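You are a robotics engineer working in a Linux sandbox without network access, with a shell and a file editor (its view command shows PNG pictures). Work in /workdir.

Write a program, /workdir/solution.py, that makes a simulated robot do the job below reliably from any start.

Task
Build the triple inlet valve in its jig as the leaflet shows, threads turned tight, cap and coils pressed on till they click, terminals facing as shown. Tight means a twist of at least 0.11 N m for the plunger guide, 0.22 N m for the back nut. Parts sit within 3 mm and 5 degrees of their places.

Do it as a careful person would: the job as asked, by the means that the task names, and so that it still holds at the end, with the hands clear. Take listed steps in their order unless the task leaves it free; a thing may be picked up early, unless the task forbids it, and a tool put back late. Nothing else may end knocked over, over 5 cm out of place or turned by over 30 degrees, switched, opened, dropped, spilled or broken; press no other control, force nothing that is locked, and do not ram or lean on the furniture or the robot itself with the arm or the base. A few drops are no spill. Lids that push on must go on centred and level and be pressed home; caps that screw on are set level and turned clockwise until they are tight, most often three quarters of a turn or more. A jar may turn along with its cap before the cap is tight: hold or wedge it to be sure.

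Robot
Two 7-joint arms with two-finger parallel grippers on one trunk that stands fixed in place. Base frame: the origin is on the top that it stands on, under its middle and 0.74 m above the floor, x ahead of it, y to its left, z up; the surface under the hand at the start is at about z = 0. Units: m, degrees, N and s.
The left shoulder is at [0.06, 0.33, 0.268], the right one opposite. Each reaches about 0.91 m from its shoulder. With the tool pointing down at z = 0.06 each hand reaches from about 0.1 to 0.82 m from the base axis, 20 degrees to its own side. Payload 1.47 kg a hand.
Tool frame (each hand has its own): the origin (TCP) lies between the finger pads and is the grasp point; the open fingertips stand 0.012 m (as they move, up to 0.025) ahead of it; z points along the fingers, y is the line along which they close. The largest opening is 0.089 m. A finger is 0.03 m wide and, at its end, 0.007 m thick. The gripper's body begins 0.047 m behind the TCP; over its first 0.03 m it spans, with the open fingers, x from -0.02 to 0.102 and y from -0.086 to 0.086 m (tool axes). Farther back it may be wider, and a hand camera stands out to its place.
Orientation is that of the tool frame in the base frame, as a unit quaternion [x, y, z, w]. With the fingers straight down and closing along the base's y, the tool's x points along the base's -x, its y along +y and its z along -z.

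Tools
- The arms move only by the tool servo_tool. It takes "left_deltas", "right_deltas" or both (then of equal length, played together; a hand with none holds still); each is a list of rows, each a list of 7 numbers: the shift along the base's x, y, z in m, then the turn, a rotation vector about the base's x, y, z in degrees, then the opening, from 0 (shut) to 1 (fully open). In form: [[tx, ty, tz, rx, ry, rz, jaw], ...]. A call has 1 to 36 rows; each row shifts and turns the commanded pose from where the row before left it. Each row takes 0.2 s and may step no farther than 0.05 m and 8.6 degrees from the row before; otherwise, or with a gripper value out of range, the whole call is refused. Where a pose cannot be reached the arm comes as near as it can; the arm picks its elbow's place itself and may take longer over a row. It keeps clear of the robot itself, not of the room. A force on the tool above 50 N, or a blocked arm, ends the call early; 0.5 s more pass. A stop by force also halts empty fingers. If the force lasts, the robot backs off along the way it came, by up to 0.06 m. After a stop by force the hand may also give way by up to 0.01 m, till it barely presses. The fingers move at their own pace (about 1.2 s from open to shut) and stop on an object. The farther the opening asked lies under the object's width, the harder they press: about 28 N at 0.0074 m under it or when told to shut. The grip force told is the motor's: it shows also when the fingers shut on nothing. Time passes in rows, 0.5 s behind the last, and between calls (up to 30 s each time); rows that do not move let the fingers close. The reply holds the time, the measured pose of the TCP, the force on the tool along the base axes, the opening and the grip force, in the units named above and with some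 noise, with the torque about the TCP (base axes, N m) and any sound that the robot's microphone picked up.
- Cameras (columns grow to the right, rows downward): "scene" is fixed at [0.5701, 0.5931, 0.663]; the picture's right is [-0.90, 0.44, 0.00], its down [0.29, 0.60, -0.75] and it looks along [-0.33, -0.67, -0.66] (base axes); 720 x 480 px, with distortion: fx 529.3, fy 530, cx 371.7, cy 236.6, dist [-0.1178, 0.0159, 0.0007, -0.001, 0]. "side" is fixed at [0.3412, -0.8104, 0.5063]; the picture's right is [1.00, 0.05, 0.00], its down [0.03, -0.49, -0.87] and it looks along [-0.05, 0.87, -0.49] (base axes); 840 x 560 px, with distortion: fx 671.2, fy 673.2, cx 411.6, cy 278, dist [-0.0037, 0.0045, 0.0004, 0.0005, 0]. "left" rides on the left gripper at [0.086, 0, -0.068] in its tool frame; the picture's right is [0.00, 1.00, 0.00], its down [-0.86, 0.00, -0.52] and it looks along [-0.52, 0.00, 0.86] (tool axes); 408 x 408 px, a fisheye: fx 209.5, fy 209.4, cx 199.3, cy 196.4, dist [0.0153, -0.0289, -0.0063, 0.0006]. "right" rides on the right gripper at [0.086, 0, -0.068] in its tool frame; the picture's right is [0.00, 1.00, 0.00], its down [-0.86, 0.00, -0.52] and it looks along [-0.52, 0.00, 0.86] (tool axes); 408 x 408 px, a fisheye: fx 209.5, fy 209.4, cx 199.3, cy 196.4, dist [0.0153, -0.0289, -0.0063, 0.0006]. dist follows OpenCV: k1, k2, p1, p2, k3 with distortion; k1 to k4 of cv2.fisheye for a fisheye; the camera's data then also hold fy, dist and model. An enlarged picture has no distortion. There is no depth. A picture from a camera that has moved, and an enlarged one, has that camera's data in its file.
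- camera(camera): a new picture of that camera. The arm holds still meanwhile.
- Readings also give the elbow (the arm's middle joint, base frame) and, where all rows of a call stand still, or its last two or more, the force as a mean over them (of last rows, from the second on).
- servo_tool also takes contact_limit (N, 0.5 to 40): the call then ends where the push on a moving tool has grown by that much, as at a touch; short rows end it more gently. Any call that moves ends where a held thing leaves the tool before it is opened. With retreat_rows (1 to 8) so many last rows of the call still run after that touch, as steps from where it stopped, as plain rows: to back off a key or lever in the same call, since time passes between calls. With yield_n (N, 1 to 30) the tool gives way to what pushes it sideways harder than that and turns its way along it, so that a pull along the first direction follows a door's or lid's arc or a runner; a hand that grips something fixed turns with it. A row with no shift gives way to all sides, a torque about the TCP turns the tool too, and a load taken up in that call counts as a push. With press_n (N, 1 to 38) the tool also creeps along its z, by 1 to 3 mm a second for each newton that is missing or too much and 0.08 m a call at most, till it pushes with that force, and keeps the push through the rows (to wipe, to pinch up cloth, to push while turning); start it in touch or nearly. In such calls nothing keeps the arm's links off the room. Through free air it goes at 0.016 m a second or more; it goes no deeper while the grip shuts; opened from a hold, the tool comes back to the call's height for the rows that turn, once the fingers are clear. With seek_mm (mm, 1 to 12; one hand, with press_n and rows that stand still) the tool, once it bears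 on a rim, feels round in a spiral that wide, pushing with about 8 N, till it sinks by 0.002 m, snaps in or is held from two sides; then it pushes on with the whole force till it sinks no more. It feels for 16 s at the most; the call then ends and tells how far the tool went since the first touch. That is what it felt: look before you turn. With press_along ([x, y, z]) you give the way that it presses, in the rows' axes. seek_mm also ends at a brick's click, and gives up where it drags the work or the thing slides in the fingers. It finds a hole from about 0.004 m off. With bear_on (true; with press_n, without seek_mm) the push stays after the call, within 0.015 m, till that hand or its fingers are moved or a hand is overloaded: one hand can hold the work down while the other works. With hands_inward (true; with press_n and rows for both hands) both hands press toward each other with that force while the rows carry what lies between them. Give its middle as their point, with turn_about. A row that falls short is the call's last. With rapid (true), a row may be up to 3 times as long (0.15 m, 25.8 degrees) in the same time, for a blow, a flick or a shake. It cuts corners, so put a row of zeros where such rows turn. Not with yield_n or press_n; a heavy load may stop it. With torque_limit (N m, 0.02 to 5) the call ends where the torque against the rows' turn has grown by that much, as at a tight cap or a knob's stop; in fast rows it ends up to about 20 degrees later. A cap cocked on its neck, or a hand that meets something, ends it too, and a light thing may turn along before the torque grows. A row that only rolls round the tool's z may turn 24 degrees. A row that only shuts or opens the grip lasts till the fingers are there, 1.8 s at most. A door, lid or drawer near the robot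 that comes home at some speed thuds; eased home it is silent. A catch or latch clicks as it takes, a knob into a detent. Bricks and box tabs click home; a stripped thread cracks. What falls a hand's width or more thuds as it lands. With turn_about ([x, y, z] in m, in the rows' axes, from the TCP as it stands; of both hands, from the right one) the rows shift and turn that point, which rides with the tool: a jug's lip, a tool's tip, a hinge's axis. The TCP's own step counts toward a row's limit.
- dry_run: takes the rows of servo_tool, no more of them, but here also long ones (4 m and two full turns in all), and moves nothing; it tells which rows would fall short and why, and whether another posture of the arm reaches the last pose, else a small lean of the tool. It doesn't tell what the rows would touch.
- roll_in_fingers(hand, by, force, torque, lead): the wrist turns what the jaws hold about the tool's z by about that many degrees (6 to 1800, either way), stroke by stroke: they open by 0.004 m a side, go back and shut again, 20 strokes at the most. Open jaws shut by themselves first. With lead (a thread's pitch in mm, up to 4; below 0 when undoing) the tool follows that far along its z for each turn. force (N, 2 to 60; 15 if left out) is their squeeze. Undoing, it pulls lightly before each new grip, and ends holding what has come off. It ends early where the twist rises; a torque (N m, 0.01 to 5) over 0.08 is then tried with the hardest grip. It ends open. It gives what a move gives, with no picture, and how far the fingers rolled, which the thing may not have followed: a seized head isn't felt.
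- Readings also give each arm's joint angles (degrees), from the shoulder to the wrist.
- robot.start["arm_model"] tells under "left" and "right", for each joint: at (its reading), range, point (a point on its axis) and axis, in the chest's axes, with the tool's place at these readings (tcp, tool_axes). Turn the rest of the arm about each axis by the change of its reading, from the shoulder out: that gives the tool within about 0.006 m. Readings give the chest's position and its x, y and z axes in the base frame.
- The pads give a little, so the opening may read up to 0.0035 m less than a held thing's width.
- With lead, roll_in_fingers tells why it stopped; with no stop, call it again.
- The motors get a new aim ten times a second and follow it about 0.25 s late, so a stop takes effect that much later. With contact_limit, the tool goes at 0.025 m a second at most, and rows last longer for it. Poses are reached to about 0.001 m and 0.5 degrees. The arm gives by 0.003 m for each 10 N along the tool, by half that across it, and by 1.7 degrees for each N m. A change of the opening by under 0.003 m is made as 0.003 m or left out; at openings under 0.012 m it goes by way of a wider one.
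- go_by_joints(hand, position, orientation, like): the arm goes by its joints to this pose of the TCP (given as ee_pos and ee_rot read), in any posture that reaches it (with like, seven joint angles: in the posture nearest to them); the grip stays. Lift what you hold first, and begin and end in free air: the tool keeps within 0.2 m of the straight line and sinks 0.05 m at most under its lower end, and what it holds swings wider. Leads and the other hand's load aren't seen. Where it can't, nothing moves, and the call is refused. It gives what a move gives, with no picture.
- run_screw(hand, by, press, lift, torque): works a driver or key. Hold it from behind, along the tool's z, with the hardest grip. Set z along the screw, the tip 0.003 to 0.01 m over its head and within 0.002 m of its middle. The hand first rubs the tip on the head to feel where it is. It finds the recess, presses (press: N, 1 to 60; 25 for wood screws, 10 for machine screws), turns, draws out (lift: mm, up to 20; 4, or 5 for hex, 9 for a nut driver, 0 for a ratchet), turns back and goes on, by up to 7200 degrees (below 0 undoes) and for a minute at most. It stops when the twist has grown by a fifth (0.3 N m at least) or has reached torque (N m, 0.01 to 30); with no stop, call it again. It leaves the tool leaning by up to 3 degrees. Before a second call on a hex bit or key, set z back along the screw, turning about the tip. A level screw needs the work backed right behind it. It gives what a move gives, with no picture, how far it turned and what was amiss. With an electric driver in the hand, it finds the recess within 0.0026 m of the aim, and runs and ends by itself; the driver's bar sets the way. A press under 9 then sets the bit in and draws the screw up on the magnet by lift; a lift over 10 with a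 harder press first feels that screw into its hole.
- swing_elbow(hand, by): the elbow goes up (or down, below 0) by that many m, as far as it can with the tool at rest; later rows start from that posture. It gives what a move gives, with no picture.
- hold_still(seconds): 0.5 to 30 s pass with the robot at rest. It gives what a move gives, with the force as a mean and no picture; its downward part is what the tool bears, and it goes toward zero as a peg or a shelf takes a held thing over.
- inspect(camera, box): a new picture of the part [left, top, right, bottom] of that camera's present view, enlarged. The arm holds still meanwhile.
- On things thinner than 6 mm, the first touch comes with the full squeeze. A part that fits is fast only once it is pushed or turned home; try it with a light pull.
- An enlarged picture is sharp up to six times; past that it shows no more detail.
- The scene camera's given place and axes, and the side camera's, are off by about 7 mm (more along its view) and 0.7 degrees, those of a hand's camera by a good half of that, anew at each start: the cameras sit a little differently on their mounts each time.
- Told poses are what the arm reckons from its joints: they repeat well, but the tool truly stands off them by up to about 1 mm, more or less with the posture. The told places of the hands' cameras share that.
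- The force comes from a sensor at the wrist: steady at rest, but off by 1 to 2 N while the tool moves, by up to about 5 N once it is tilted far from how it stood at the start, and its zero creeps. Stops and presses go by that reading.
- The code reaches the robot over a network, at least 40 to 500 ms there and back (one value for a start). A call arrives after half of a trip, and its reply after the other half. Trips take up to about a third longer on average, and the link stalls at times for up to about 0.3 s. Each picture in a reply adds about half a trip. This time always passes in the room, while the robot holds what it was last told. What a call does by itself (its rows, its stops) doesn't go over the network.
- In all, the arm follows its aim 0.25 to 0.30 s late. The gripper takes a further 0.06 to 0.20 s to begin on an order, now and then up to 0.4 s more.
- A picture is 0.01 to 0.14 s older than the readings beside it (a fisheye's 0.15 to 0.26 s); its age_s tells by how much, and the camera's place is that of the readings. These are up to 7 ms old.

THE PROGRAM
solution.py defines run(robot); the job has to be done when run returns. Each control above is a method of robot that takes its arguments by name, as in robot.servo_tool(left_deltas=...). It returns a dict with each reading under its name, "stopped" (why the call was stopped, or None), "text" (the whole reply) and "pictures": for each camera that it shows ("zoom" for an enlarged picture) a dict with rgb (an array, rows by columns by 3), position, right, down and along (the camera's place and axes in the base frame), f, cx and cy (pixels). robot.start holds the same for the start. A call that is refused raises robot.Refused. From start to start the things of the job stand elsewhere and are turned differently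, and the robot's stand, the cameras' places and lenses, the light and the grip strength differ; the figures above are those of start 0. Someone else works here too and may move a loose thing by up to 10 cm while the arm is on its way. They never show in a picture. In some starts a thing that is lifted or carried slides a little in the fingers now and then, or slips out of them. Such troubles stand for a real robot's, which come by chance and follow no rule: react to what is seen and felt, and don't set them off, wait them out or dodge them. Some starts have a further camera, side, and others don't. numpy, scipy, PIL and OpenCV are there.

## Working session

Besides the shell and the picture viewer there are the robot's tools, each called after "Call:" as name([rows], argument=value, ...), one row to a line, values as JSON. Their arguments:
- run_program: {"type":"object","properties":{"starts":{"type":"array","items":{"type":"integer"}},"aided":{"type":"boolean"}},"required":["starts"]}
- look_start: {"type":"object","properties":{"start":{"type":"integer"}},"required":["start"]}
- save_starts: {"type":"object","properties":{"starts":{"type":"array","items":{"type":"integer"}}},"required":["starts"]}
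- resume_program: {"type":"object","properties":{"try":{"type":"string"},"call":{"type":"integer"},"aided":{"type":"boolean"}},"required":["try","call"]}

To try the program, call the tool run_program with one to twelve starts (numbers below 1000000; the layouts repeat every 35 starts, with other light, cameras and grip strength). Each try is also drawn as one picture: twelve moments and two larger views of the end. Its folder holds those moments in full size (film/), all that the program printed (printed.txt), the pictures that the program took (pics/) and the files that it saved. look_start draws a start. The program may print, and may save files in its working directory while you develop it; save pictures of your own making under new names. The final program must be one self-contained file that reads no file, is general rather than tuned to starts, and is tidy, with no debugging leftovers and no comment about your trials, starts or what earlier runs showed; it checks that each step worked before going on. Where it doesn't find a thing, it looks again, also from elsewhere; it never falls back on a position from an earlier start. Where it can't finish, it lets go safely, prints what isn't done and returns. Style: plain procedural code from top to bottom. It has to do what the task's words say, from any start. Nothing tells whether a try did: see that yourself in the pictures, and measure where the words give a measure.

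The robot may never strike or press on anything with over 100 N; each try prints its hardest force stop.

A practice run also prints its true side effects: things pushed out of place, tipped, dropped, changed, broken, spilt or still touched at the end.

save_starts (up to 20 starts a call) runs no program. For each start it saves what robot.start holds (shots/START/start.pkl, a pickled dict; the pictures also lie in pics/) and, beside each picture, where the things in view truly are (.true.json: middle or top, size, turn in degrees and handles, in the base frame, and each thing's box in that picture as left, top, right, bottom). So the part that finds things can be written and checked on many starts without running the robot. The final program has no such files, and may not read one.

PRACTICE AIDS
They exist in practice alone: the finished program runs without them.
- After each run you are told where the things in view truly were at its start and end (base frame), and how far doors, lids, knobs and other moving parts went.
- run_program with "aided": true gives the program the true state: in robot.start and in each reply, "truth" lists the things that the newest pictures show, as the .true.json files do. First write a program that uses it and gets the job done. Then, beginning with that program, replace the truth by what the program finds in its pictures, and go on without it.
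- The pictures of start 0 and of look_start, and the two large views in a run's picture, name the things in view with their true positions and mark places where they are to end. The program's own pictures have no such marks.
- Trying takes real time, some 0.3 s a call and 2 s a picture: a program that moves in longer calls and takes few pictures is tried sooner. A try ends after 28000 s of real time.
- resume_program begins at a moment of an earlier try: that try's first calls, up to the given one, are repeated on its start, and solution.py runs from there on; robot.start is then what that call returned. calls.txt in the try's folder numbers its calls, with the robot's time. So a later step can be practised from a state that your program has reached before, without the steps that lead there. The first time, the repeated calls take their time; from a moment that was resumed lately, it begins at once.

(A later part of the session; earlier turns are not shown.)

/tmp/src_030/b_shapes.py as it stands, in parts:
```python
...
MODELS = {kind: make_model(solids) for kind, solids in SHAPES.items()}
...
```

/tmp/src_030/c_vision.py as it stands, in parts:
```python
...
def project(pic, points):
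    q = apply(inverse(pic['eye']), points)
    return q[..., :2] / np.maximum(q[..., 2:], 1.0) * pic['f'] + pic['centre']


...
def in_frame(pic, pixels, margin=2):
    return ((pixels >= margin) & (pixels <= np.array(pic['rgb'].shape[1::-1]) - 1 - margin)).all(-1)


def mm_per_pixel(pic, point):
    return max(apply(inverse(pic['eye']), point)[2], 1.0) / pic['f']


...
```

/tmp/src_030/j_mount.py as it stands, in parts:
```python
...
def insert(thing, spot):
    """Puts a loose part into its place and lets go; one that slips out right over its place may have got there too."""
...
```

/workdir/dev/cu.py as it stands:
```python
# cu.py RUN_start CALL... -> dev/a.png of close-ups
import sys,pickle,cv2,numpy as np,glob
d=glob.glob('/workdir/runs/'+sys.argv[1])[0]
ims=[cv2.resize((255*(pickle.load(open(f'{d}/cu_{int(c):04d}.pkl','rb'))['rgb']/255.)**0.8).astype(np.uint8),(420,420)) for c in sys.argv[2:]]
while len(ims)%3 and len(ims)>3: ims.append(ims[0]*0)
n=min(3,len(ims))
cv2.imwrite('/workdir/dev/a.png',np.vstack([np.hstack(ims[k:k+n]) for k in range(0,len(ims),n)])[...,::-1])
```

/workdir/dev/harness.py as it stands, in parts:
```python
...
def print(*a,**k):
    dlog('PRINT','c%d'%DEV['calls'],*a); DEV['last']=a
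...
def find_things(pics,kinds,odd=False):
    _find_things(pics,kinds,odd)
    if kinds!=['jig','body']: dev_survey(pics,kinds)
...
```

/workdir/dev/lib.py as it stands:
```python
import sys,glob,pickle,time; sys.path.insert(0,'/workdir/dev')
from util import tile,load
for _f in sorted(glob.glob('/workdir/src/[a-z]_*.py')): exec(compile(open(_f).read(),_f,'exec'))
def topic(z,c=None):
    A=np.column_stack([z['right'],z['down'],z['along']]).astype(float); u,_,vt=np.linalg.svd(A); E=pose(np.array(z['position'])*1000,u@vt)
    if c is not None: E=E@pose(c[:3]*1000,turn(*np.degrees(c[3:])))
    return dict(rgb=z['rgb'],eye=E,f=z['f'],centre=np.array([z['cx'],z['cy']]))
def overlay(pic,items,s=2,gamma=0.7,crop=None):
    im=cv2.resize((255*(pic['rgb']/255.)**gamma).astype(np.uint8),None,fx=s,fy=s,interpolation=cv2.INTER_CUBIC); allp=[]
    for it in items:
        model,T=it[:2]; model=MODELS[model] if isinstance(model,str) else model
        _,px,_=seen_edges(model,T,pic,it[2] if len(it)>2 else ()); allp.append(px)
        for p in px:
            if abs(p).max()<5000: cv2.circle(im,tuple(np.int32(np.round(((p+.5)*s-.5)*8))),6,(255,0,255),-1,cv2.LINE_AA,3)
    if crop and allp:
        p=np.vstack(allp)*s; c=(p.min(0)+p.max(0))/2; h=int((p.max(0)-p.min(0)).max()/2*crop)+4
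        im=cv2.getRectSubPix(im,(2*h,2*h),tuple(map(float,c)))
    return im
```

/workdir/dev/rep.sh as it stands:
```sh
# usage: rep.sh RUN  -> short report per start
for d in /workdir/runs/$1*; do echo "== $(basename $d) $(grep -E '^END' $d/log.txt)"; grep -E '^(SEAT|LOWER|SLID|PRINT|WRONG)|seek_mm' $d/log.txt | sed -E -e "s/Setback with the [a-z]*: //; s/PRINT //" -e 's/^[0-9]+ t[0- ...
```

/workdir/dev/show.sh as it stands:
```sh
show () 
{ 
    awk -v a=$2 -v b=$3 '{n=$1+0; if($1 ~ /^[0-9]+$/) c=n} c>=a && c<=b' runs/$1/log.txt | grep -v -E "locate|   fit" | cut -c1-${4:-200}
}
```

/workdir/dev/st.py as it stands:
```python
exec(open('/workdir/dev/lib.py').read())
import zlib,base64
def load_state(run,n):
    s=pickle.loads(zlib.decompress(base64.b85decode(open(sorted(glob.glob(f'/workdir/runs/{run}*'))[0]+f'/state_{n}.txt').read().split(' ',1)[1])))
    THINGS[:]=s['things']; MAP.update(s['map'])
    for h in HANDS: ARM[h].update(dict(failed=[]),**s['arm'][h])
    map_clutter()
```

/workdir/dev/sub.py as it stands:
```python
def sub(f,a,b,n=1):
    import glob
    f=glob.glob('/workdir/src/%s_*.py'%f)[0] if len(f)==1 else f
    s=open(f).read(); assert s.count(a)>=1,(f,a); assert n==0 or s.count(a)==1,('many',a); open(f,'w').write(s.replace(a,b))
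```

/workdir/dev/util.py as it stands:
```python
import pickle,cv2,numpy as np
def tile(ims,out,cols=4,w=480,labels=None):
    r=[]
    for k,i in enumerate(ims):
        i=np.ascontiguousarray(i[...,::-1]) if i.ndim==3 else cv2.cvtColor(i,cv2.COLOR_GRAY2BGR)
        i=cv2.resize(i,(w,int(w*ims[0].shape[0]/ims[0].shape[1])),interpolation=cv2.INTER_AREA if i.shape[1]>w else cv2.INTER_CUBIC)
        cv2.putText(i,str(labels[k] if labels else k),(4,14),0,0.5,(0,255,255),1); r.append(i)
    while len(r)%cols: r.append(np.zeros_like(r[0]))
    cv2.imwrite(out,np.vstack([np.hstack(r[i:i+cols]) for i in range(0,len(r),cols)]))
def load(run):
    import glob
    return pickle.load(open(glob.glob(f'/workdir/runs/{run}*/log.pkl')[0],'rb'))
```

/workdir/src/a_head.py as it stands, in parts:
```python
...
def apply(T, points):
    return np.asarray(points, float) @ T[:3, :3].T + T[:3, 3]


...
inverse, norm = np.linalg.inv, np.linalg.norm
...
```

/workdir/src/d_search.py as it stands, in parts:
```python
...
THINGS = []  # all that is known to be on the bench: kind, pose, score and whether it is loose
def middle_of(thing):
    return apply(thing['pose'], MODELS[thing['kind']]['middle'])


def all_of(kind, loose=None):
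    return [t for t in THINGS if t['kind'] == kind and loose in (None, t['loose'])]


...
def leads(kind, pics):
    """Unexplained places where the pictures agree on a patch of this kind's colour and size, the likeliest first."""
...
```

```bash
cd /workdir; sh dev/rep.sh 032 2200
```

```text
== 032_start16 END t2184 cpu 231 mem 626
c226 survey 113 pics  missing [] body r 8.9 (0.9 .62) c306 DROP bracket [309. -17. 120.] c308 dropped. c332 survey 10 pics ['bracket'] missing [] brac l 37.5 (0.7/0deg .75) c387 DROP nut [ 440. -215.  130.] c389 dropped. c410 survey 10 pics ['nut'] missing [] nuts r 51.7 (4.9 .73) (-0.3 .73) limi r 57.7 (0.9 .65) c513 DROP filter [ 443. -377.  107.] c515 dropped. c538 survey 10 pics ['filter'] missing [] filt r 55.5 (-0.5 .81) c585 DROP cap [ 412. -147.  138.] c587 dropped. c609 survey 10 pics ['cap'] missing [] c638 something lies where the cap was to stand. c653 it found no way there; nothing moved. caps r 57.5 (0.2 .90) diap r 36.3 (-0.3 .77) (-0.3 .79) diap r 36.4 (0.9 .75) (0.3 .75) diap l 36.4 (0.3 .79) (0.5 .80) c868 DROP plunger [ 278. -131.  105.] c870 dropped. c893 survey 10 pics ['plunger'] missing [] plun r 42.4 (-0.1 .68) plun l 41.6 (-1.4 .68) plun l 41.5 (1.0 .58) guid r 38.6 (5.1 .74) (0.8 .72) guid l 38.5 (4.3 .71) (0.6 .70) guid l 38.4 (4.4 .71) (0.3 .73) SLID coil [-2.1  0.2  1.7] [ 0.   0.2 -0. ] coil l 53.0 (-0.8/0deg .77) coil r 53.9 (0.1/0deg .60) SLID coil [-1.4  0.   1.1] [-0.   0.1 -0. ] coil r 52.8 (-0.3/0deg .76) c1356 The valve is built. 

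== 032_start2 END t1775 cpu 895 mem 631
c236 survey 113 pics  missing [] c255 DROP body [306. -80. 128.] c257 dropped. c283 survey 10 pics ['body'] missing ['body'] c446 survey 95 pics ['body'] missing ['body'] c446 no loose body is to be found. c615 survey 95 pics ['body'] missing ['body'] c615 no loose body is to be found. c769 survey 90 pics ['body'] missing ['body'] c769 no loose body is to be found. c929 survey 95 pics ['body'] missing ['body'] c929 no loose body is to be found. c1072 survey 85 pics ['body'] missing ['body'] c1072 no loose body is to be found. c1224 survey 90 pics ['body'] missing ['body'] c1224 no loose body is to be found. c1383 survey 95 pics ['body'] missing ['body'] c1383 no loose body is to be found. c1389 Not done: body, bracket, nut, limiter, filter, cap, diaphragm, diaphragm, diaphragm, plunger, plunger, plunger, guide, guide, guide, coil, coil, coil. 

== 032_start20 END t1209 cpu 206 mem 657
c218 survey 113 pics  missing [] body l 8.4 (0.0 .61) brac r 37.5 (0.3/-0deg .77) c339 DROP nut [ 327. -147.  106.] c341 dropped. c362 survey 10 pics ['nut'] missing [] nuts r 51.9 (4.7 .78) (-0.4 .73) c439 DROP limiter [241. 180. 101.] c441 dropped. c466 survey 10 pics ['limiter'] missing [] limi l 57.7 (-0.2 .57) filt r 55.8 (-0.9 .72) c543 DROP cap [475. -35. 154.] c545 dropped. c566 survey 10 pics ['cap'] missing [] caps r 57.7 (0.1 .89) c617 DROP diaphragm [366. 127. 125.] c619 dropped. c641 survey 10 pics ['diaphragm'] missing [] c663 no hand can get at the diaphragm. diap l 36.7 (0.5 .79) (0.6 .79) diap l 36.4 (0.1 .76) (0.5 .77) c782 no hand can get at the diaphragm. c784 no hand can get at the diaphragm. c786 no hand can get at the diaphragm. c788 no hand can get at the diaphragm. c790 no hand can get at the diaphragm. c792 no hand can get at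 the diaphragm. c794 no hand can get at the diaphragm. c796 no hand can get at the diaphragm. c802 Not done: diaphragm, plunger, plunger, plunger, guide, guide, guide, coil, coil, coil. 

== 032_start22 END t1855 cpu 327 mem 571
c234 survey 118 pics  missing [] c272 DROP body [322. -34. 129.] c274 dropped. c300 survey 10 pics ['body'] missing [] SLID body [-2.5  0.1  2. ] [-0.  -0.1 -0. ] c325 the body did not go into its place. SLID body [-0.1 -0.1 -0.4] [-0.  -1.2  0. ] body r 8.1 (0.4 .62) c386 DROP bracket [424. -81. 123.] c388 dropped. c410 survey 10 pics ['bracket'] missing ['bracket'] c563 survey 90 pics ['bracket'] missing ['bracket'] c563 no loose bracket is to be found. c745 survey 105 pics ['bracket'] missing ['bracket'] c745 no loose bracket is to be found. c894 survey 90 pics ['bracket'] missing ['bracket'] c894 no loose bracket is to be found. c1052 survey 90 pics ['bracket'] missing ['bracket'] c1052 no loose bracket is to be found. c1212 survey 90 pics ['bracket'] missing ['bracket'] c1212 no loose bracket is to be found. c1377 survey 95 pics ['bracket'] missing ['bracket'] c1377 no loose bracket is to be found. c1543 survey 95 pics ['bracket'] missing ['bracket'] c1543 no loose bracket is to be found. c1547 Not done: bracket, nut, limiter, filter, cap, diaphragm, diaphragm, diaphragm, plunger, plunger, plunger, guide, guide, guide, coil, coil, coil. 

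== 032_start5 END t8263 cpu 133 mem 564
c226 survey 113 pics  missing [] c250 DROP body [284. -34. 128.] c252 dropped. c276 survey 10 pics ['body'] missing [] body r 8.8 (1.2 .72) c323 DROP bracket [ 401. -182.  107.] c325 dropped. c348 survey 10 pics ['bracket'] missing [] SLID bracket [-4.2 -0.   4.3] [-0.  -2.1 -0. ] brac l 37.5 (0.5/1deg .80) c437 DROP nut [ 366. -122.  134.] c439 dropped. c469 survey 10 pics ['nut'] missing [] SLID nut [-2.2  0.   2.8] [ 0.  -1.2 -0. ] nuts r 47.5 (0.1 .72) (-0.1 .72) (-0.5 .72) (0.2 .73) c711 the nut does not go home. (0.0 .73) (-0.6 .71) (-0.7 .77) (-0.4 .74) c905 the nut does not go home. (0.2 .75) (0.0 .72) (0.5 .77) (0.2 .76) c1099 the nut does not go home. (-0.2 .74) (-0.9 .76) (0.4 .75) (0.2 .75) c1293 the nut does not go home. (-0.6 .75) (-0.1 .75) (-0.7 .75) (-0.4 .73) c1487 the nut does not go home. (0.1 .78) (-0.3 .77) (-1.1 .75) (-1.1 .75) c1681 the nut does not go home. (-1.3 .75) (-0.5 .75) (0.2 .73) (0.1 .73) c1875 the nut does not go home. c1881 Not done: nut, limiter, filter, cap, diaphragm, diaphragm, diaphragm, plunger, plunger, plunger, guide, guide, guide, coil, coil, coil. 

== 032_start7 END t693 cpu 149 mem 576
c228 survey 108 pics  missing [] c247 DROP body [215.  -1. 129.] c249 dropped. c279 survey 10 pics ['body'] missing [] SLID body [-2.   0.2  1.4] [ 0.  -1.8 -0. ] body r 8.1 (0.0 .71) c377 DROP bracket [ 359. -258.  115.] c379 dropped. c400 survey 10 pics ['bracket'] missing [] WRONG bracket c407 [ 337. -244.    5.] tilt 0 truth [ 343. -244.   13.] 32 fallen WRONG bracket c414 [ 341. -243.    5.] tilt 0 truth [ 343. -244.   13.] 32  SLID bracket [-2.2  0.   1.9] [ 0.  -4.1 -0. ] c431 the bracket did not go into its place. c440 something lies where the bracket was to stand. c448 something lies where the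 bracket was to stand. c456 something lies where the bracket was to stand. c461 the right hand did not arrive: it fell short. c466 the right hand did not arrive: it fell short. c474 something lies where the bracket was to stand. SLID bracket [-1.2  0.3  0.7] [0.  0.7 0. ] c487 Not done: bracket, nut, limiter, filter, cap, diaphragm, diaphragm, diaphragm, plunger, plunger, plunger, guide, guide, guide, coil, coil, coil. 
```

```bash
cd /workdir; cat > dev/sv.py <<'E'
# sv.py RUN_start surveyfile x y [half] -> crops of the survey pictures around a point
exec(open('/workdir/dev/lib.py').read())
s=pickle.load(open(f'/workdir/runs/{sys.argv[1]}/{sys.argv[2]}.pkl','rb')); p=np.array([float(sys.argv[3]),float(sys.argv[4]),15.]); half=float(sys.argv[5]) if len(sys.argv)>5 else 60
ims=[]
for pic in s['pics']:
    c=project(pic,p)
    if in_frame(pic,c,30) and (('large' in pic['suits'])==(half>70)):
        h=int(half/mm_per_pixel(pic,p)); ims.append(cv2.resize(cv2.getRectSubPix(pic['rgb'],(2*h,2*h),tuple(map(float,c))),(400,400),interpolation=cv2.INTER_CUBIC))
ims=ims[:3]
cv2.imwrite('/workdir/dev/%s.png'%(sys.argv[6] if len(sys.argv)>6 else 'a'),np.hstack(ims)[...,::-1]); print(len(ims))
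E
python3 dev/sv.py 032_start2 survey3 274 -87 100 a; python3 dev/sv.py 032_start22 survey4 401 -57 69 b; python3 - <<'E'
import cv2,numpy as np
a,b=cv2.imread('/workdir/dev/a.png'),cv2.imread('/workdir/dev/b.png'); w=max(a.shape[1],b.shape[1])
cv2.imwrite('/workdir/dev/a.png',np.vstack([np.pad(x,((0,0),(0,w-x.shape[1]),(0,0))) for x in (a,b)]))
E
rm -f runs/032_start2/survey[5-9].pkl runs/032_start22/survey[6-9].pkl runs/032_start22/survey10.pkl
```

```text
3
3
```

View /workdir/dev/a.png

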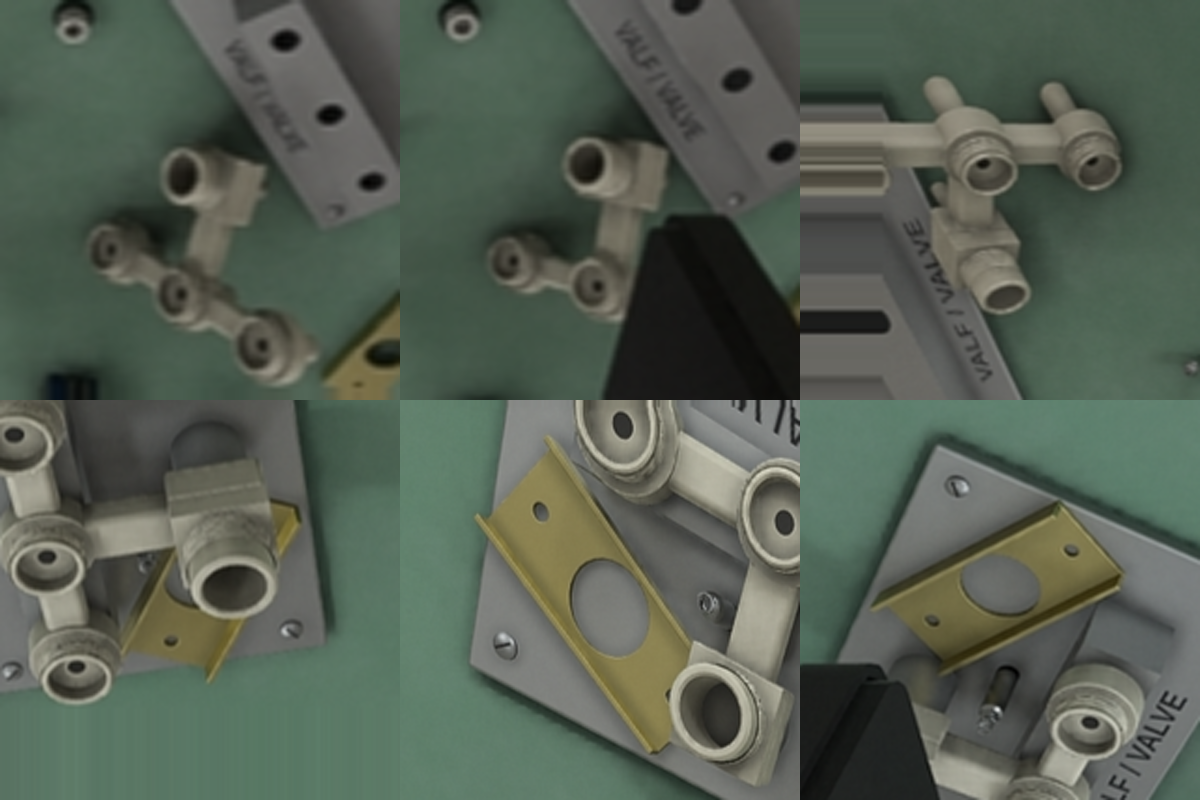

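```bash
cd /workdir; . dev/show.sh; grep -E "^(LOOK|WRONG)" runs/032_start5/log.txt; show 032_start5 469 530 170 | grep -v dry_run | head -50; echo; show 032_start16 625 660 190 | grep -v "dry_run.*followed" | head -40
```

```text
LOOK body c238 [192. -39.  31.] tilt 0 truth [192. -40.  31.] 0 
LOOK body c283 [252.  -9.  31.] tilt 0 truth [253. -10.  31.] 0 fallen
LOOK bracket c311 [ 394. -209.    5.] tilt 0 truth [ 393. -210.    5.] 0 
LOOK bracket c355 [ 446. -188.    5.] tilt 180 truth [ 446. -189.    5.] 180 fallen
LOOK bracket c367 [ 446. -188.    5.] tilt 180 truth [ 446. -189.    5.] 180 
LOOK bracket c390 [370. 215.   5.] tilt 0 truth [371. 219.   5.] 0 
LOOK bracket c397 [371. 219.   5.] tilt 0 truth [371. 219.   5.] 0 
469 t816 servo l 2  [258.5 527.8 328.6] F 0 0 -0.1 w88.9 g0 j -8 86 -36  
survey 10 [('column', 1.0, [37.0, -330.0]), ('jig', 0.77, [377.0, -50.0]), ('stand', 0.83, [280.0, 170.0]), ('coil', 0.75, [503.0, -362.0]), ('coil', 0.72, [200.0, -417.0
PRINT c469 survey 10 pics ['nut'] missing []
PLAN nut [ 452. -222.   19.] up 0.00 left w 37.4 [-69. 666.  29. -87. -37.] gap 289 -> up 1.00 cpu 0.2
472 t821 servo l 2  [258.3 527.7 328.8] F -0 0 -0.3 w45.6 g0 j -8 86 -36  
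474 t830 servo l 36  [508.0 290.8 207.3] F -0 0 -0.1 w45.6 g0 j -19 69 -57  
475 t838 servo l 36  [406.9 -242.1 74.2] F 0 2 -0.1 w45.6 g0 j -58 76 -61  
476 t840 servo l 2  [407.0 -242.0 74.3] F 0 2 -0.2 w62.8 g0 j -58 76 -61  
478 t842 servo l 2  [407.0 -242.0 74.3] F 0 1 0.0 w51.5 g0 j -58 76 -61  
480 t846 servo l 12 conta=5 [428.7 -231.8 28.4] F 0 2 -0.2 w51.5 g0 j -61 73 -59  
481 t848 servo l 2  [428.6 -231.8 28.5] F -0 2 0.0 w37.8 g23 j -61 73 -59  
483 t850 servo l 4  [404.2 -243.1 74.6] F -0 2 -0.7 w37.8 g23 j -59 77 -60  
486 t858 servo l 31  [247.6 9.8 64.4] F -1 -0 0.1 w37.8 g23 j 46 14 -129  
487 t861 swing l 0 by=0.3 [247.3 9.5 64.2] F -1 -0 0.0 w37.8 g23 j 84 49 -152 left hand out of reach, approached as far as the arm can: row 1 
488 t862 servo l 3  [247.1 9.6 63.9] F -1 -0 -0.1 w37.8 g22 j 83 49 -152  
SLID nut [-2.2  0.   2.8] [ 0.  -1.2 -0. ]
491 t865 servo l 3  [232.4 -21.6 44.6] F -1 -0 0.0 w37.8 g23 j 92 44 -157  
492 t867 servo l 6 conta=3 [233.0 -22.1 28.8] F -1 -0 0.8 w37.8 g22 j 93 43 -160 stopped in row 6 (left hand): TOUCH 
493 t869 servo l 2  [232.9 -22.1 28.8] F -1 -0 0.2 w42.9 g0 j 93 43 -160  
494 t870 servo l 4  [247.5 11.2 65.2] F -1 -0 0.1 w42.9 g0 j 84 50 -153  
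496 t878 servo l 29  [257.4 527.9 329.8] F 0 0 0.0 w42.9 g0 j 5 85 -51  
PLAN nut [228. -32.   5.] up 1.00 right w 37.4 [ 61. 342.  27.  40.   0.] gap 240 -> up 1.00 cpu 0.1
499 t881 servo r 2  [258.1 -527.6 329.4] F 1 -0 0.4 w45.6 g0 j -4 85 -40  
501 t890 servo r 36  [227.3 -32.2 81.8] F 0 -1 0.4 w45.6 g0 j 14 36 -50  
502 t891 servo r 2  [227.4 -32.3 81.8] F 1 -0 0.4 w62.8 g0 j 14 36 -50  
504 t894 servo r 2  [227.4 -32.3 81.8] F 1 -0 0.5 w51.5 g0 j 14 36 -50  
506 t898 servo r 12 conta=5 [228.2 -30.9 26.8] F 1 -0 0.4 w51.5 g0 j -5 24 -36  
507 t900 servo r 2  [228.2 -31.0 26.9] F 1 -1 0.2 w37.8 g23 j -5 24 -36  
509 t902 servo r 4  [227.9 -30.8 82.5] F 1 -1 0.0 w37.8 g23 j 14 36 -51  
512 t907 servo r 16  [410.6 -49.9 130.9] F 1 -0 0.3 w37.8 g23 j -4 47 6  
515 t910 servo r 3  [410.6 -49.7 107.5] F 1 -1 0.4 w37.8 g23 j -7 44 8  
516 t911 servo r 3  [410.6 -49.5 98.7] F 1 -0 0.3 w37.8 g24 j -8 42 9  
517 t913 servo r 7 conta=4 [411.1 -49.6 81.8] F 1 -0 0.5 w37.8 g23 j -11 40 11  
LOWER nuts right foot 47.5
518 t915 servo r 2  [411.1 -49.7 81.9] F 1 -1 0.2 w43.3 g0 j -11 40 11  
519 t917 servo r 4  [410.9 -49.5 136.9] F 1 -0 -0.3 w43.3 g0 j -3 48 6  
521 t918 servo r 2  [410.9 -49.4 137.4] F 1 -1 0.2 w43.3 g0 j -3 48 6  
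522 t920 servo r 2  [410.7 -50.2 137.5] F 1 -0 0.2 w69.8 g0 j -3 47 5  
SEAT nut right rise 0.1 score 0.72
525 t924 servo r 2  [410.7 -50.2 137.5] F 1 -1 0.3 w47.2 g0 j -3 47 5  
526 t926 servo r 8  [409.8 -50.3 115.9] F 0 -0 0.1 w47.2 g0 j -6 44 -52  
527 t928 servo r 6  [409.9 -49.6 80.3] F 1 -1 0.3 w47.2 g0 j -14 39 -47  
528 t937 roll_ r 0 by=120 force=25 torqu=0.3 lead=2.0 [409.7 -50.4 80.3] F 1 -0 0.1 w55.0 g0 j -6 38 68 fingers rolled: 120.0 strokes: 2 
529 t941 servo r 15  [409.8 -49.9 80.6] F 0 -1 0.0 w46.8 g0 j -10 39 -49  
530 t949 roll_ r 0 by=120 force=25 torqu=0.3 lead=2.0 [409.5 -50.6 80.9] F 1 -1 0.0 w56.9 g0 j -5 38 67 fingers rolled: 120.0 strokes: 2 

625 dry_run right every row is in reach
626 t931 servo r 13 conta=5 [469.9 -105.3 30.6] F -0 -0 -1.0 w41.1 g0 j 60 28 60  
627 t933 servo r 2  [469.8 -105.4 30.6] F -0 -0 -0.7 w30.3 g27 j 60 28 60  
629 t935 servo r 4  [468.0 -127.8 80.2] F -1 -0 -1.0 w30.3 g28 j 52 34 66  
630 dry_run right every row is in reach
631 dry_run right every row is in reach
632 t943 servo r 36  [543.5 -38.3 175.7] F -0 0 -1.0 w30.3 g27 j 20 3 -27  
633 t947 servo r 17  [421.6 123.8 60.3] F -1 0 -1.2 w30.3 g28 j 8 -15 -89  
634 t949 swing r 0 by=0.3 [422.0 124.2 60.4] F -2 0 -0.9 w30.3 g27 j -75 -37 9 right hand out of reach, approached as far as the arm can: row 1 
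635 t951 servo r 3  [421.9 123.3 60.4] F -2 0 -1.6 w30.3 g28 j -75 -39 10  
637 t952 servo r 3  [424.5 161.9 42.8] F -1 -0 -1.7 w30.3 g27 j -71 -35 8 the right wrist leant on something, up to 8 N 
638 t953 servo r 6 conta=3 [426.2 163.4 46.0] F -2 0 -1.5 w30.3 g27 j -72 -35 8 the right wrist leant on something, up to 57 N hardest press of base, trunk or arm so far: 55 N stops so far: 
PRINT c638 Setback with the cap: something lies where the cap was to stand.
639 t954 servo l 2  [257.9 528.2 329.6] F 1 -1 -0.2 w88.5 g0 j -26 94 -15 the right wrist leant on something, up to 15 N hardest press of base, trunk or arm so far: 55 N stops so far: 1 
640 t955 servo r 2  [426.5 163.5 46.2] F -2 0 -1.5 w30.3 g27 j -72 -35 8 the right wrist leant on something, up to 14 N hardest press of base, trunk or arm so far: 55 N stops so far: 1 
641 t957 servo r 4  [424.3 124.3 77.9] F -1 0 -1.4 w30.3 g27 j -77 -38 12 the right wrist leant on something, up to 13 N hardest press of base, trunk or arm so far: 55 N stops so far: 1 
642 dry_run right every row is in reach
643 dry_run right every row is in reach
644 t960 servo r 11  [417.5 217.3 59.2] F -2 -0 -1.1 w30.3 g27 j -110 -47 53 hardest press of base, trunk or arm so far: 55 N stops so far: 1 
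646 t961 servo r 3  [408.1 255.0 41.8] F -2 -0 -1.2 w30.3 g27 j -109 -46 57 hardest press of base, trunk or arm so far: 55 N stops so far: 1 
647 t963 servo r 6 conta=3 [408.4 255.2 27.3] F -2 -0 -0.5 w30.3 g27 j -110 -46 57 hardest press of base, trunk or arm so far: 55 N stops so far: 1 stopped in row 6 (right hand): TOUCH 
648 t964 servo r 2  [408.4 255.2 27.2] F -1 -0 -1.2 w36.9 g0 j -110 -46 57 hardest press of base, trunk or arm so far: 55 N stops so far: 1 
649 t966 servo r 4  [417.3 216.9 60.1] F -1 0 -1.0 w36.9 g0 j -109 -47 53 hardest press of base, trunk or arm so far: 55 N stops so far: 1 
650 dry_run right every row is in reach
651 t974 servo r 36  [517.1 -344.8 204.6] F 0 0 -0.9 w36.9 g0 j -156 -49 140 hardest press of base, trunk or arm so far: 55 N stops so far: 1 
652 t977 servo r 11  [350.5 -465.3 260.6] F -0 -0 -0.3 w36.9 g0 j -174 -69 173 hardest press of base, trunk or arm so far: 55 N stops so far: 1 
653 go_by_joints REFUSED it found no way there; nothing moved
PRINT c653 Setback with the cap: it found no way there; nothing moved.
654 t978 servo l 2  [258.0 528.1 329.6] F 0 -1 -0.3 w88.5 g0 j -26 94 -14 hardest press of base, trunk or arm so far: 55 N stops so far: 1 
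655 t979 servo r 2  [350.5 -465.2 260.6] F 0 -0 -0.6 w36.9 g0 j -174 -69 173 hardest press of base, trunk or arm so far: 55 N stops so far: 1 
656 dry_run right every row is in reach
657 t980 servo r 2  [350.3 -465.4 260.5] F -0 -0 -0.7 w36.9 g0 j -171 -69 170 hardest press of base, trunk or arm so far: 55 N stops so far: 1 
658 t987 go_by r 0 posit=[np.float64(0.350018491851728), np.float64(-0.4652378437570238), np.float64(0.26)] like=[65.8, 8.4, -97.9, 112.5, 0, 70, 0] orien=[np.float64(0.9762960071199334), np
659 dry_run right every row is in reach
660 t990 servo r 9  [257.7 -528.0 330.1] F 0 -0 -0.5 w36.9 g0 j 13 88 -60 hardest press of base, trunk or arm so far: 55 N stops so far: 1 
```

```bash
cd /workdir; grep -E "^(LOOK|WRONG).*fallen" runs/032_*/log.txt | sed 's/runs.032_//; s/.log.txt//'; awk '/^[0-9]+ /{c=$1} c>=400 && c<=441' runs/032_start7/log.txt | grep -v -E "locate|dry_run" | cut -c1-170 | tail -42
```

```text
start16:LOOK bracket c340 [246. -36.   5.] tilt 0 truth [246. -35.   5.] 0 fallen
start16:LOOK filter c545 [ 455. -379.   12.] tilt 0 truth [ 455. -379.   12.] 0 fallen
start16:LOOK plunger c900 [ 271. -123.   15.] tilt 0 truth [ 271. -123.   15.] 0 fallen
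start20:LOOK limiter c473 [247. 181.   6.] tilt 0 truth [247. 181.   6.] 0 fallen
start22:LOOK body c308 [305. -33.  31.] tilt 0 truth [306. -33.  35.] 7 fallen
start5:LOOK body c283 [252.  -9.  31.] tilt 0 truth [253. -10.  31.] 0 fallen
start5:LOOK bracket c355 [ 446. -188.    5.] tilt 180 truth [ 446. -189.    5.] 180 fallen
start7:LOOK body c288 [ 215. -160.   24.] tilt 160 truth [ 215. -160.   25.] 163 fallen
start7:WRONG bracket c407 [ 337. -244.    5.] tilt 0 truth [ 343. -244.   13.] 32 fallen
   fit 407 bracket share 0.30 moved [ 0.15 -0.84  0.  ] [-0.  -0.  -1.2] [ 336.9 -243.9    9. ]
   fit 407 bracket share 0.29 moved [ 0.12 -0.1  -0.  ] [-0.  -0.  -0.1] [ 337.  -243.8    9. ]
   fit 407 bracket share 0.28 moved [ 0.88 -0.21 -0.  ] [-0.  -0.  -0.1] [ 337.8 -243.6    0. ]
   fit 407 cap share 0.70 moved [ 0.53  0.17 -0.  ] [0. 0. 0.] [ 302.5 -273.3    0. ]
WRONG bracket c407 [ 337. -244.    5.] tilt 0 truth [ 343. -244.   13.] 32 fallen
PLAN bracket [ 337. -244.    5.] up 1.00 right w 36 [ 17. 290.  27.  -8.  -0.] gap 195 -> up 1.00 cpu 0.0
410 t602 servo r 2  [340.2 -242.5 81.4] F 0 0 0.3 w44.0 g0 j 11 36 -0  
412 t604 servo r 3  [336.9 -244.3 81.4] F 0 0 0.0 w44.0 g0 j 12 36 -0  
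413 t606 servo r 2  [336.9 -244.4 81.4] F 0 0 0.0 w60.8 g0 j 12 36 -0  
   fit 414 bracket share 0.31 moved [ 0.32 -0.75  0.  ] [ 0.   0.  -0.1] [ 340.5 -243.1    0. ]
   fit 414 bracket share 0.30 moved [ 0.94 -0.68  0.  ] [ 0.   0.  -1.2] [ 340.2 -243.1    0. ]
   fit 414 bracket share 0.21 moved [ 0.3  -0.15  0.  ] [-0.  -0.   0.1] [ 349.7 -248.7   37.6]
   fit 414 bracket share 0.21 moved [0.63 0.06 0.  ] [ 0.   0.  -1.3] [ 349.1 -248.9   37.6]
   fit 414 bracket share 0.15 moved [-1.2  -0.59 -0.  ] [-0.  -0.   5.9] [ 351.9 -246.1   37.6]
   fit 414 bracket share 0.29 moved [ 0.25 -0.01  0.  ] [ 0.   0.  -1.2] [ 337.2 -243.9    9. ]
   fit 414 cap share 0.70 moved [0.33 0.16 0.  ] [0. 0. 0.] [ 302.1 -273.4    0. ]
WRONG bracket c414 [ 341. -243.    5.] tilt 0 truth [ 343. -244.   13.] 32 
415 t609 servo r 2  [336.9 -244.4 81.4] F 0 0 0.0 w50.0 g0 j 12 36 -0  
417 t612 servo r 13 conta=5 [340.7 -242.6 27.3] F 0 0 0.2 w50.0 g0 j 7 21 3  
418 t614 servo r 2  [340.7 -242.7 27.4] F 0 0 0.3 w35.2 g27 j 7 21 3  
   fit 419 bracket share 0.18 moved [-0.   -0.21 -0.  ] [ 0.   0.  -0.1] [ 340.4 -242.5   -0. ]
420 t616 servo r 4  [339.4 -242.8 82.3] F 0 0 -0.4 w35.2 g27 j 11 36 -0  
423 t620 servo r 19  [360.4 0.4 125.3] F 0 0 -0.5 w35.2 g28 j -3 45 -40  
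   fit 424 bracket share 0.22 moved [ 0.08 -0.21 -0.04] [-0.  -3.3  0. ] [360.    0.   97.9]
   fit 425 bracket share 0.22 moved [-2.15  0.05  1.94] [-0.  -4.1 -0. ] [360.3  -2.3  96. ]
SLID bracket [-2.2  0.   1.9] [ 0.  -4.1 -0. ]
426 t622 servo r 4  [360.5 0.8 127.7] F 0 0 -0.4 w35.2 g27 j 2 42 -45  
   fit 427 body share 0.50 moved [0.55 0.74 0.04] [-0.  -0.   0.1] [305.6   0.7   8. ]
428 t624 servo r 3  [361.1 1.5 104.8] F 0 0 -0.5 w35.2 g27 j -0 38 -43  
429 t625 servo r 3  [360.5 1.4 96.1] F -1 1 1.7 w35.2 g27 j -1 36 -43  
430 t626 servo r 9 conta=4 [360.1 1.3 95.5] F -2 0 0.0 w35.2 g28 j -2 36 -43 stopped in row 2 (right hand): TOUCH 
431 t629 servo r 3 press=9 seek_=3 [357.8 1.0 80.0] F -1 -1 0.7 w31.6 g17 j -4 35 -41 the right tool went since the first touch: [-0.0025, -0.0009, -0.0072] stopped in ro
PRINT c431 Setback with the bracket: the bracket did not go into its place.
432 t630 servo l 2  [257.7 527.7 330.0] F 0 0 -0.4 w88.4 g0 j -25 93 -16  
433 t631 servo r 2  [357.7 1.2 80.0] F -0 -0 0.2 w31.6 g17 j -4 35 -41  
434 t632 servo r 4  [357.9 -2.1 135.4] F 0 0 -1.4 w31.6 g16 j 3 44 -46  
437 t637 servo r 16  [176.6 29.7 84.7] F 0 0 -1.3 w31.6 g17 j 12 32 -32  
   fit 438 bracket share 0.14 moved [-0.18  0.17 -0.1 ] [ 0.  -0.7 -0. ] [176.6  28.7  55.3]
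439 t638 servo r 3  [185.2 42.1 65.6] F 1 1 -0.6 w33.2 g25 j -1 25 -22 stops so far: 1, the hardest at 50 N stopped in row 3 (right hand): the force on the tool passed it
440 t639 servo r 12 conta=3 [185.5 42.3 64.2] F 0 -0 0.5 w33.2 g25 j -0 25 -23 stops so far: 1, the hardest at 50 N stopped in row 3 (right hand): TOUCH 
PRINT c440 Setback with the bracket: something lies where the bracket was to stand.
441 t640 servo l 2  [257.7 527.7 330.0] F 0 0 -0.4 w88.4 g0 j -25 93 -16 stops so far: 1, the hardest at 50 N 
```

```bash
cd /workdir; ls runs/032_start5/cu_04* runs/032_start5/cu_05[0-2]* | tr '\n' ' ' | sed 's/runs.032_start5.//g'; grep -n "fit.*nut" runs/032_start5/log.txt | awk '{print $3}' | uniq | head -8 | tr '\n' ' '; grep -h "fit.*limiter" runs/032_start20/log.txt | awk '{print $2}' | uniq | head; python3 - <<'E'
import glob,re
for d in sorted(glob.glob('/workdir/runs/03[02]_*')):
    out=[]; last=None
    for l in open(d+'/log.txt'):
        if l.startswith('PLAN') and 'none' not in l: last=l.split()[1]
        m=re.match(r'(\d+) t\d+ \S+ (.) .*?\[(\S+) (\S+) (\S+)\].* j (\S+) (\S+) (\S+)',l)
        if m and int(m[7])<3 and (not out or int(m[1])>out[-1][0]+25): out.append((int(m[1]),last,m[2],m[6],m[7]))
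    print(d[-11:],out, 'LEANT' if 'leant' in open(d+'/log.txt').read() else '')
E
```

```text
cu_0402.pkl cu_0407.pkl cu_0408.pkl cu_0417.pkl cu_0418.pkl cu_0425.pkl cu_0430.pkl cu_0477.pkl cu_0482.pkl cu_0489.pkl cu_0490.pkl cu_0503.pkl cu_0508.pkl cu_0513.pkl cu_0514.pkl cu_0523.pkl cu_0524.pkl 425 430 477 482 489 490 503 508 267
428
433
473
478
483
494
/030_start1 [] 
030_start11 [(777, 'guide', 'l', '5', '-32'), (803, 'guide', 'l', '115', '-74'), (829, 'guide', 'l', '148', '-65'), (886, 'guide', 'l', '170', '-60'), (930, 'guide', 'l', '89', '-43')] 
030_start12 [] 
030_start17 [] 
030_start22 [] 
030_start30 [(655, 'plunger', 'r', '48', '-68'), (681, 'plunger', 'r', '157', '-48'), (710, 'plunger', 'r', '141', '-92'), (861, 'guide', 'l', '-16', '-2'), (888, 'guide', 'r', '147', '-52'), (914, 'guide', 'r', '122', '-79'), (940, 'guide', 'r', '122', '-78'), (966, 'guide', 'r', '122', '-78'), (992, 'guide', 'r', '122', '-78'), (1021, 'guide', 'r', '142', '-91'), (1057, 'guide', 'r', '143', '-93'), (1090, 'guide', 'r', '143', '-93'), (1121, 'guide', 'r', '143', '-93'), (1154, 'guide', 'r', '143', '-93'), (1346, 'coil', 'r', '143', '-94'), (1372, 'coil', 'r', '160', '-52'), (1457, 'coil', 'r', '144', '-93')] 
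032_start16 [(584, 'cap', 'r', '24', '-21'), (633, 'cap', 'r', '8', '-15')] LEANT
/032_start2 [] 
032_start20 [] 
032_start22 [] 
/032_start5 [] 
/032_start7 [(246, 'body', 'l', '-59', '-2')] 
```

```bash
cd /workdir; python3 dev/cu.py 032_start5 425 477 503 430 482 508; cp dev/a.png dev/b.png; python3 dev/cu.py 032_start20 428 473 478
```

```text
(no output)
```

View /workdir/dev/b.png

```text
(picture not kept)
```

```bash
cd /workdir; . dev/show.sh; show 030_start11 768 780 150; show 030_start30 648 657 150; show 032_start16 580 586 150
```

```text
768 dry_run left every row is in reach
769 t1424 servo l 2  [305.6 50.1 140.0] F -1 -0 -0.3 w13.9 g0 j 14 48 -15  
770 t1426 servo l 2  [305.6 50.1 140.0] F -1 -0 -0.5 w70.0 g0 j 14 48 -15  
SEAT plunger left rise -1.1 score 0.69
=== step 12 ('guide', (0, -50.0)) call 772 cpu 121
773 dry_run left every row is in reach
774 dry_run left every row is in reach
PLAN guide [500. 261.  15.] up 0.00 left w 12.9 [-22. 266.  29.  32.  45.] gap 325 -> up 1.00 cpu 0.2
775 t1431 servo l 2  [305.6 50.1 140.0] F -1 -0 -0.5 w20.8 g0 j 14 48 -15  
776 dry_run left every row is in reach
777 t1436 servo l 18  [474.2 257.2 83.0] F -1 0 -0.8 w20.8 g0 j 5 -32 37  
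778 t1438 swing l 0 by=0.3 [474.3 257.1 82.6] F -1 -0 -1.0 w20.8 g0 j 26 -35 16 left hand out of reach, approached as far as the arm can: row 1 
779 t1440 servo l 3  [474.2 257.1 83.4] F -1 -0 -1.1 w20.8 g0 j 26 -35 17  
780 t1442 servo l 2  [474.2 257.0 83.4] F -1 0 -0.9 w54.8 g0 j 27 -35 16  
648 t986 servo l 29  [257.5 527.2 328.7] F 0 0 0.2 w13.9 g0 j -17 88 -25  
649 t987 swing l 0 by=0.3 [257.7 527.3 328.9] F 0 0 0.1 w13.9 g0 j -7 86 -36 left hand out of reach, approached as far as the arm can: row 1 
650 t988 servo l 3  [258.0 528.2 330.2] F 1 0 0.4 w13.9 g0 j -8 86 -36  
651 dry_run right every row is in reach
652 dry_run right every row is in reach
PLAN plunger [228.  12.   4.] up 0.00 right w 8 [ 85. 202.  27. -41.  52.] gap 235 -> up 1.00 cpu 1.3
653 t991 servo r 2  [258.1 -528.1 327.8] F -0 -0 0.0 w15.8 g0 j -8 86 -36  
654 dry_run right every row is in reach
655 t999 servo r 36  [216.6 1.7 83.4] F 0 -0 0.3 w15.8 g0 j 48 -68 -1  
656 t1001 servo r 2  [216.6 1.6 83.3] F 0 -0 0.3 w55.1 g0 j 48 -68 -1  
580 dry_run right every row is in reach
581 dry_run right every row is in reach
582 t867 servo r 15  [411.6 -147.6 123.9] F -0 -0 -0.5 w30.3 g27 j 3 44 -3  
583 dry_run right every row is in reach
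584 t870 servo r 7  [411.1 -147.5 138.7] F -1 0 -1.1 w30.3 g28 j 24 -21 -21  
585 t871 servo r 2  [411.5 -147.2 138.5] F -0 0 -0.9 w40.8 g0 j 24 -21 -21 heard: thud HEARD 'thud'
PRINT c585 DROP cap [ 412. -147.  138.]
586 t873 servo r 7  [411.4 -147.6 138.6] F -0 -0 -0.6 w40.8 g0 j 6 46 -6  
```

```bash
cd /workdir; cat > /tmp/ed15.py <<'E'
import sys; sys.path.insert(0,'/workdir/dev')
from sub import sub
sub('d','''def leads(kind, pics):
    """Unexplained places where the pictures agree on a patch of this kind's colour and size, the likeliest first."""
    explained = np.vstack([apply(t['pose'], MODELS['jig']['points'] if (kind, t['kind']) == ('plunger', 'jig')
''','''def leads(kind, pics, on_jig):
    """Unexplained places where the pictures agree on a patch of this kind's colour and size, the likeliest first."""
    explained = np.vstack([apply(t['pose'], MODELS['jig']['points'] if on_jig and t['kind'] == 'jig'
''')
sub('d',"leads(kind, usable)[:","leads(kind, usable, odd or kind == 'plunger')[:")
E
python3 /tmp/ed15.py; cat > dev/q5.py <<'E'
# q5.py RUN step survey kind x y
exec(open('/workdir/dev/st.py').read())
run,step,sv,kind=sys.argv[1:5]; truth=np.array([float(sys.argv[5]),float(sys.argv[6])])
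load_state(run,int(step))
s=pickle.load(open(f'/workdir/runs/{run}/{sv}.pkl','rb')); THINGS[:]=[t for t in s['things'] if not(t['kind']==kind and t.get('fallen'))]
_search=search
def search(kind,pics,near,*a):
    t0=time.time(); r=_search(kind,pics,near,*a); m=apply(r[1],MODELS[kind]['middle'])
    print('  lead',near.round(),len(pics),'-> %.2f'%r[0],m.round(),r[1][2,:3].round(2),'%.1fs'%(time.time()-t0),'TRUE' if norm(m[:2]-truth)<15 else ''); return r
find_things(s['pics'],[kind],True)
print([(t['score'],middle_of(t).round()) for t in all_of(kind)])
E
python3 dev/q5.py 032_start2 0 survey2 body 274 -87 | head -20; python3 dev/q5.py 032_start22 1 survey3 bracket 401 -57 | head -20
```

```text
  lead [ 398. -106.   33.] 2 -> 0.47 [ 385. -133.   48.] [0.92 0.   0.38] 3.6s 
  lead [400.  -8.  33.] 2 -> 0.50 [390. -10.  48.] [0.92 0.   0.38] 3.7s 
  lead [390. -10.  48.] 2 -> 0.49 [362. -21.  48.] [0.92 0.   0.38] 3.6s 
  lead [ 562. -252.   33.] 2 -> 0.38 [ 518. -213.   43.] [1. 0. 0.] 3.2s 
  lead [558.  52.  33.] 1 -> 0.47 [522.  18.  43.] [-1.  0.  0.] 2.4s 
  lead [258. -96.  33.] 2 -> 0.40 [298. -74.  43.] [-1.  0.  0.] 3.8s 
  lead [ 564. -108.   33.] 2 -> 0.38 [527. -70.  43.] [1. 0. 0.] 3.3s 
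[]
  lead [384. -76.   9.] 2 -> 0.69 [402. -53.  10.] [0. 0. 1.] 2.4s TRUE
[(np.float64(0.6891214908178869), array([402., -53.,  10.]))]
```

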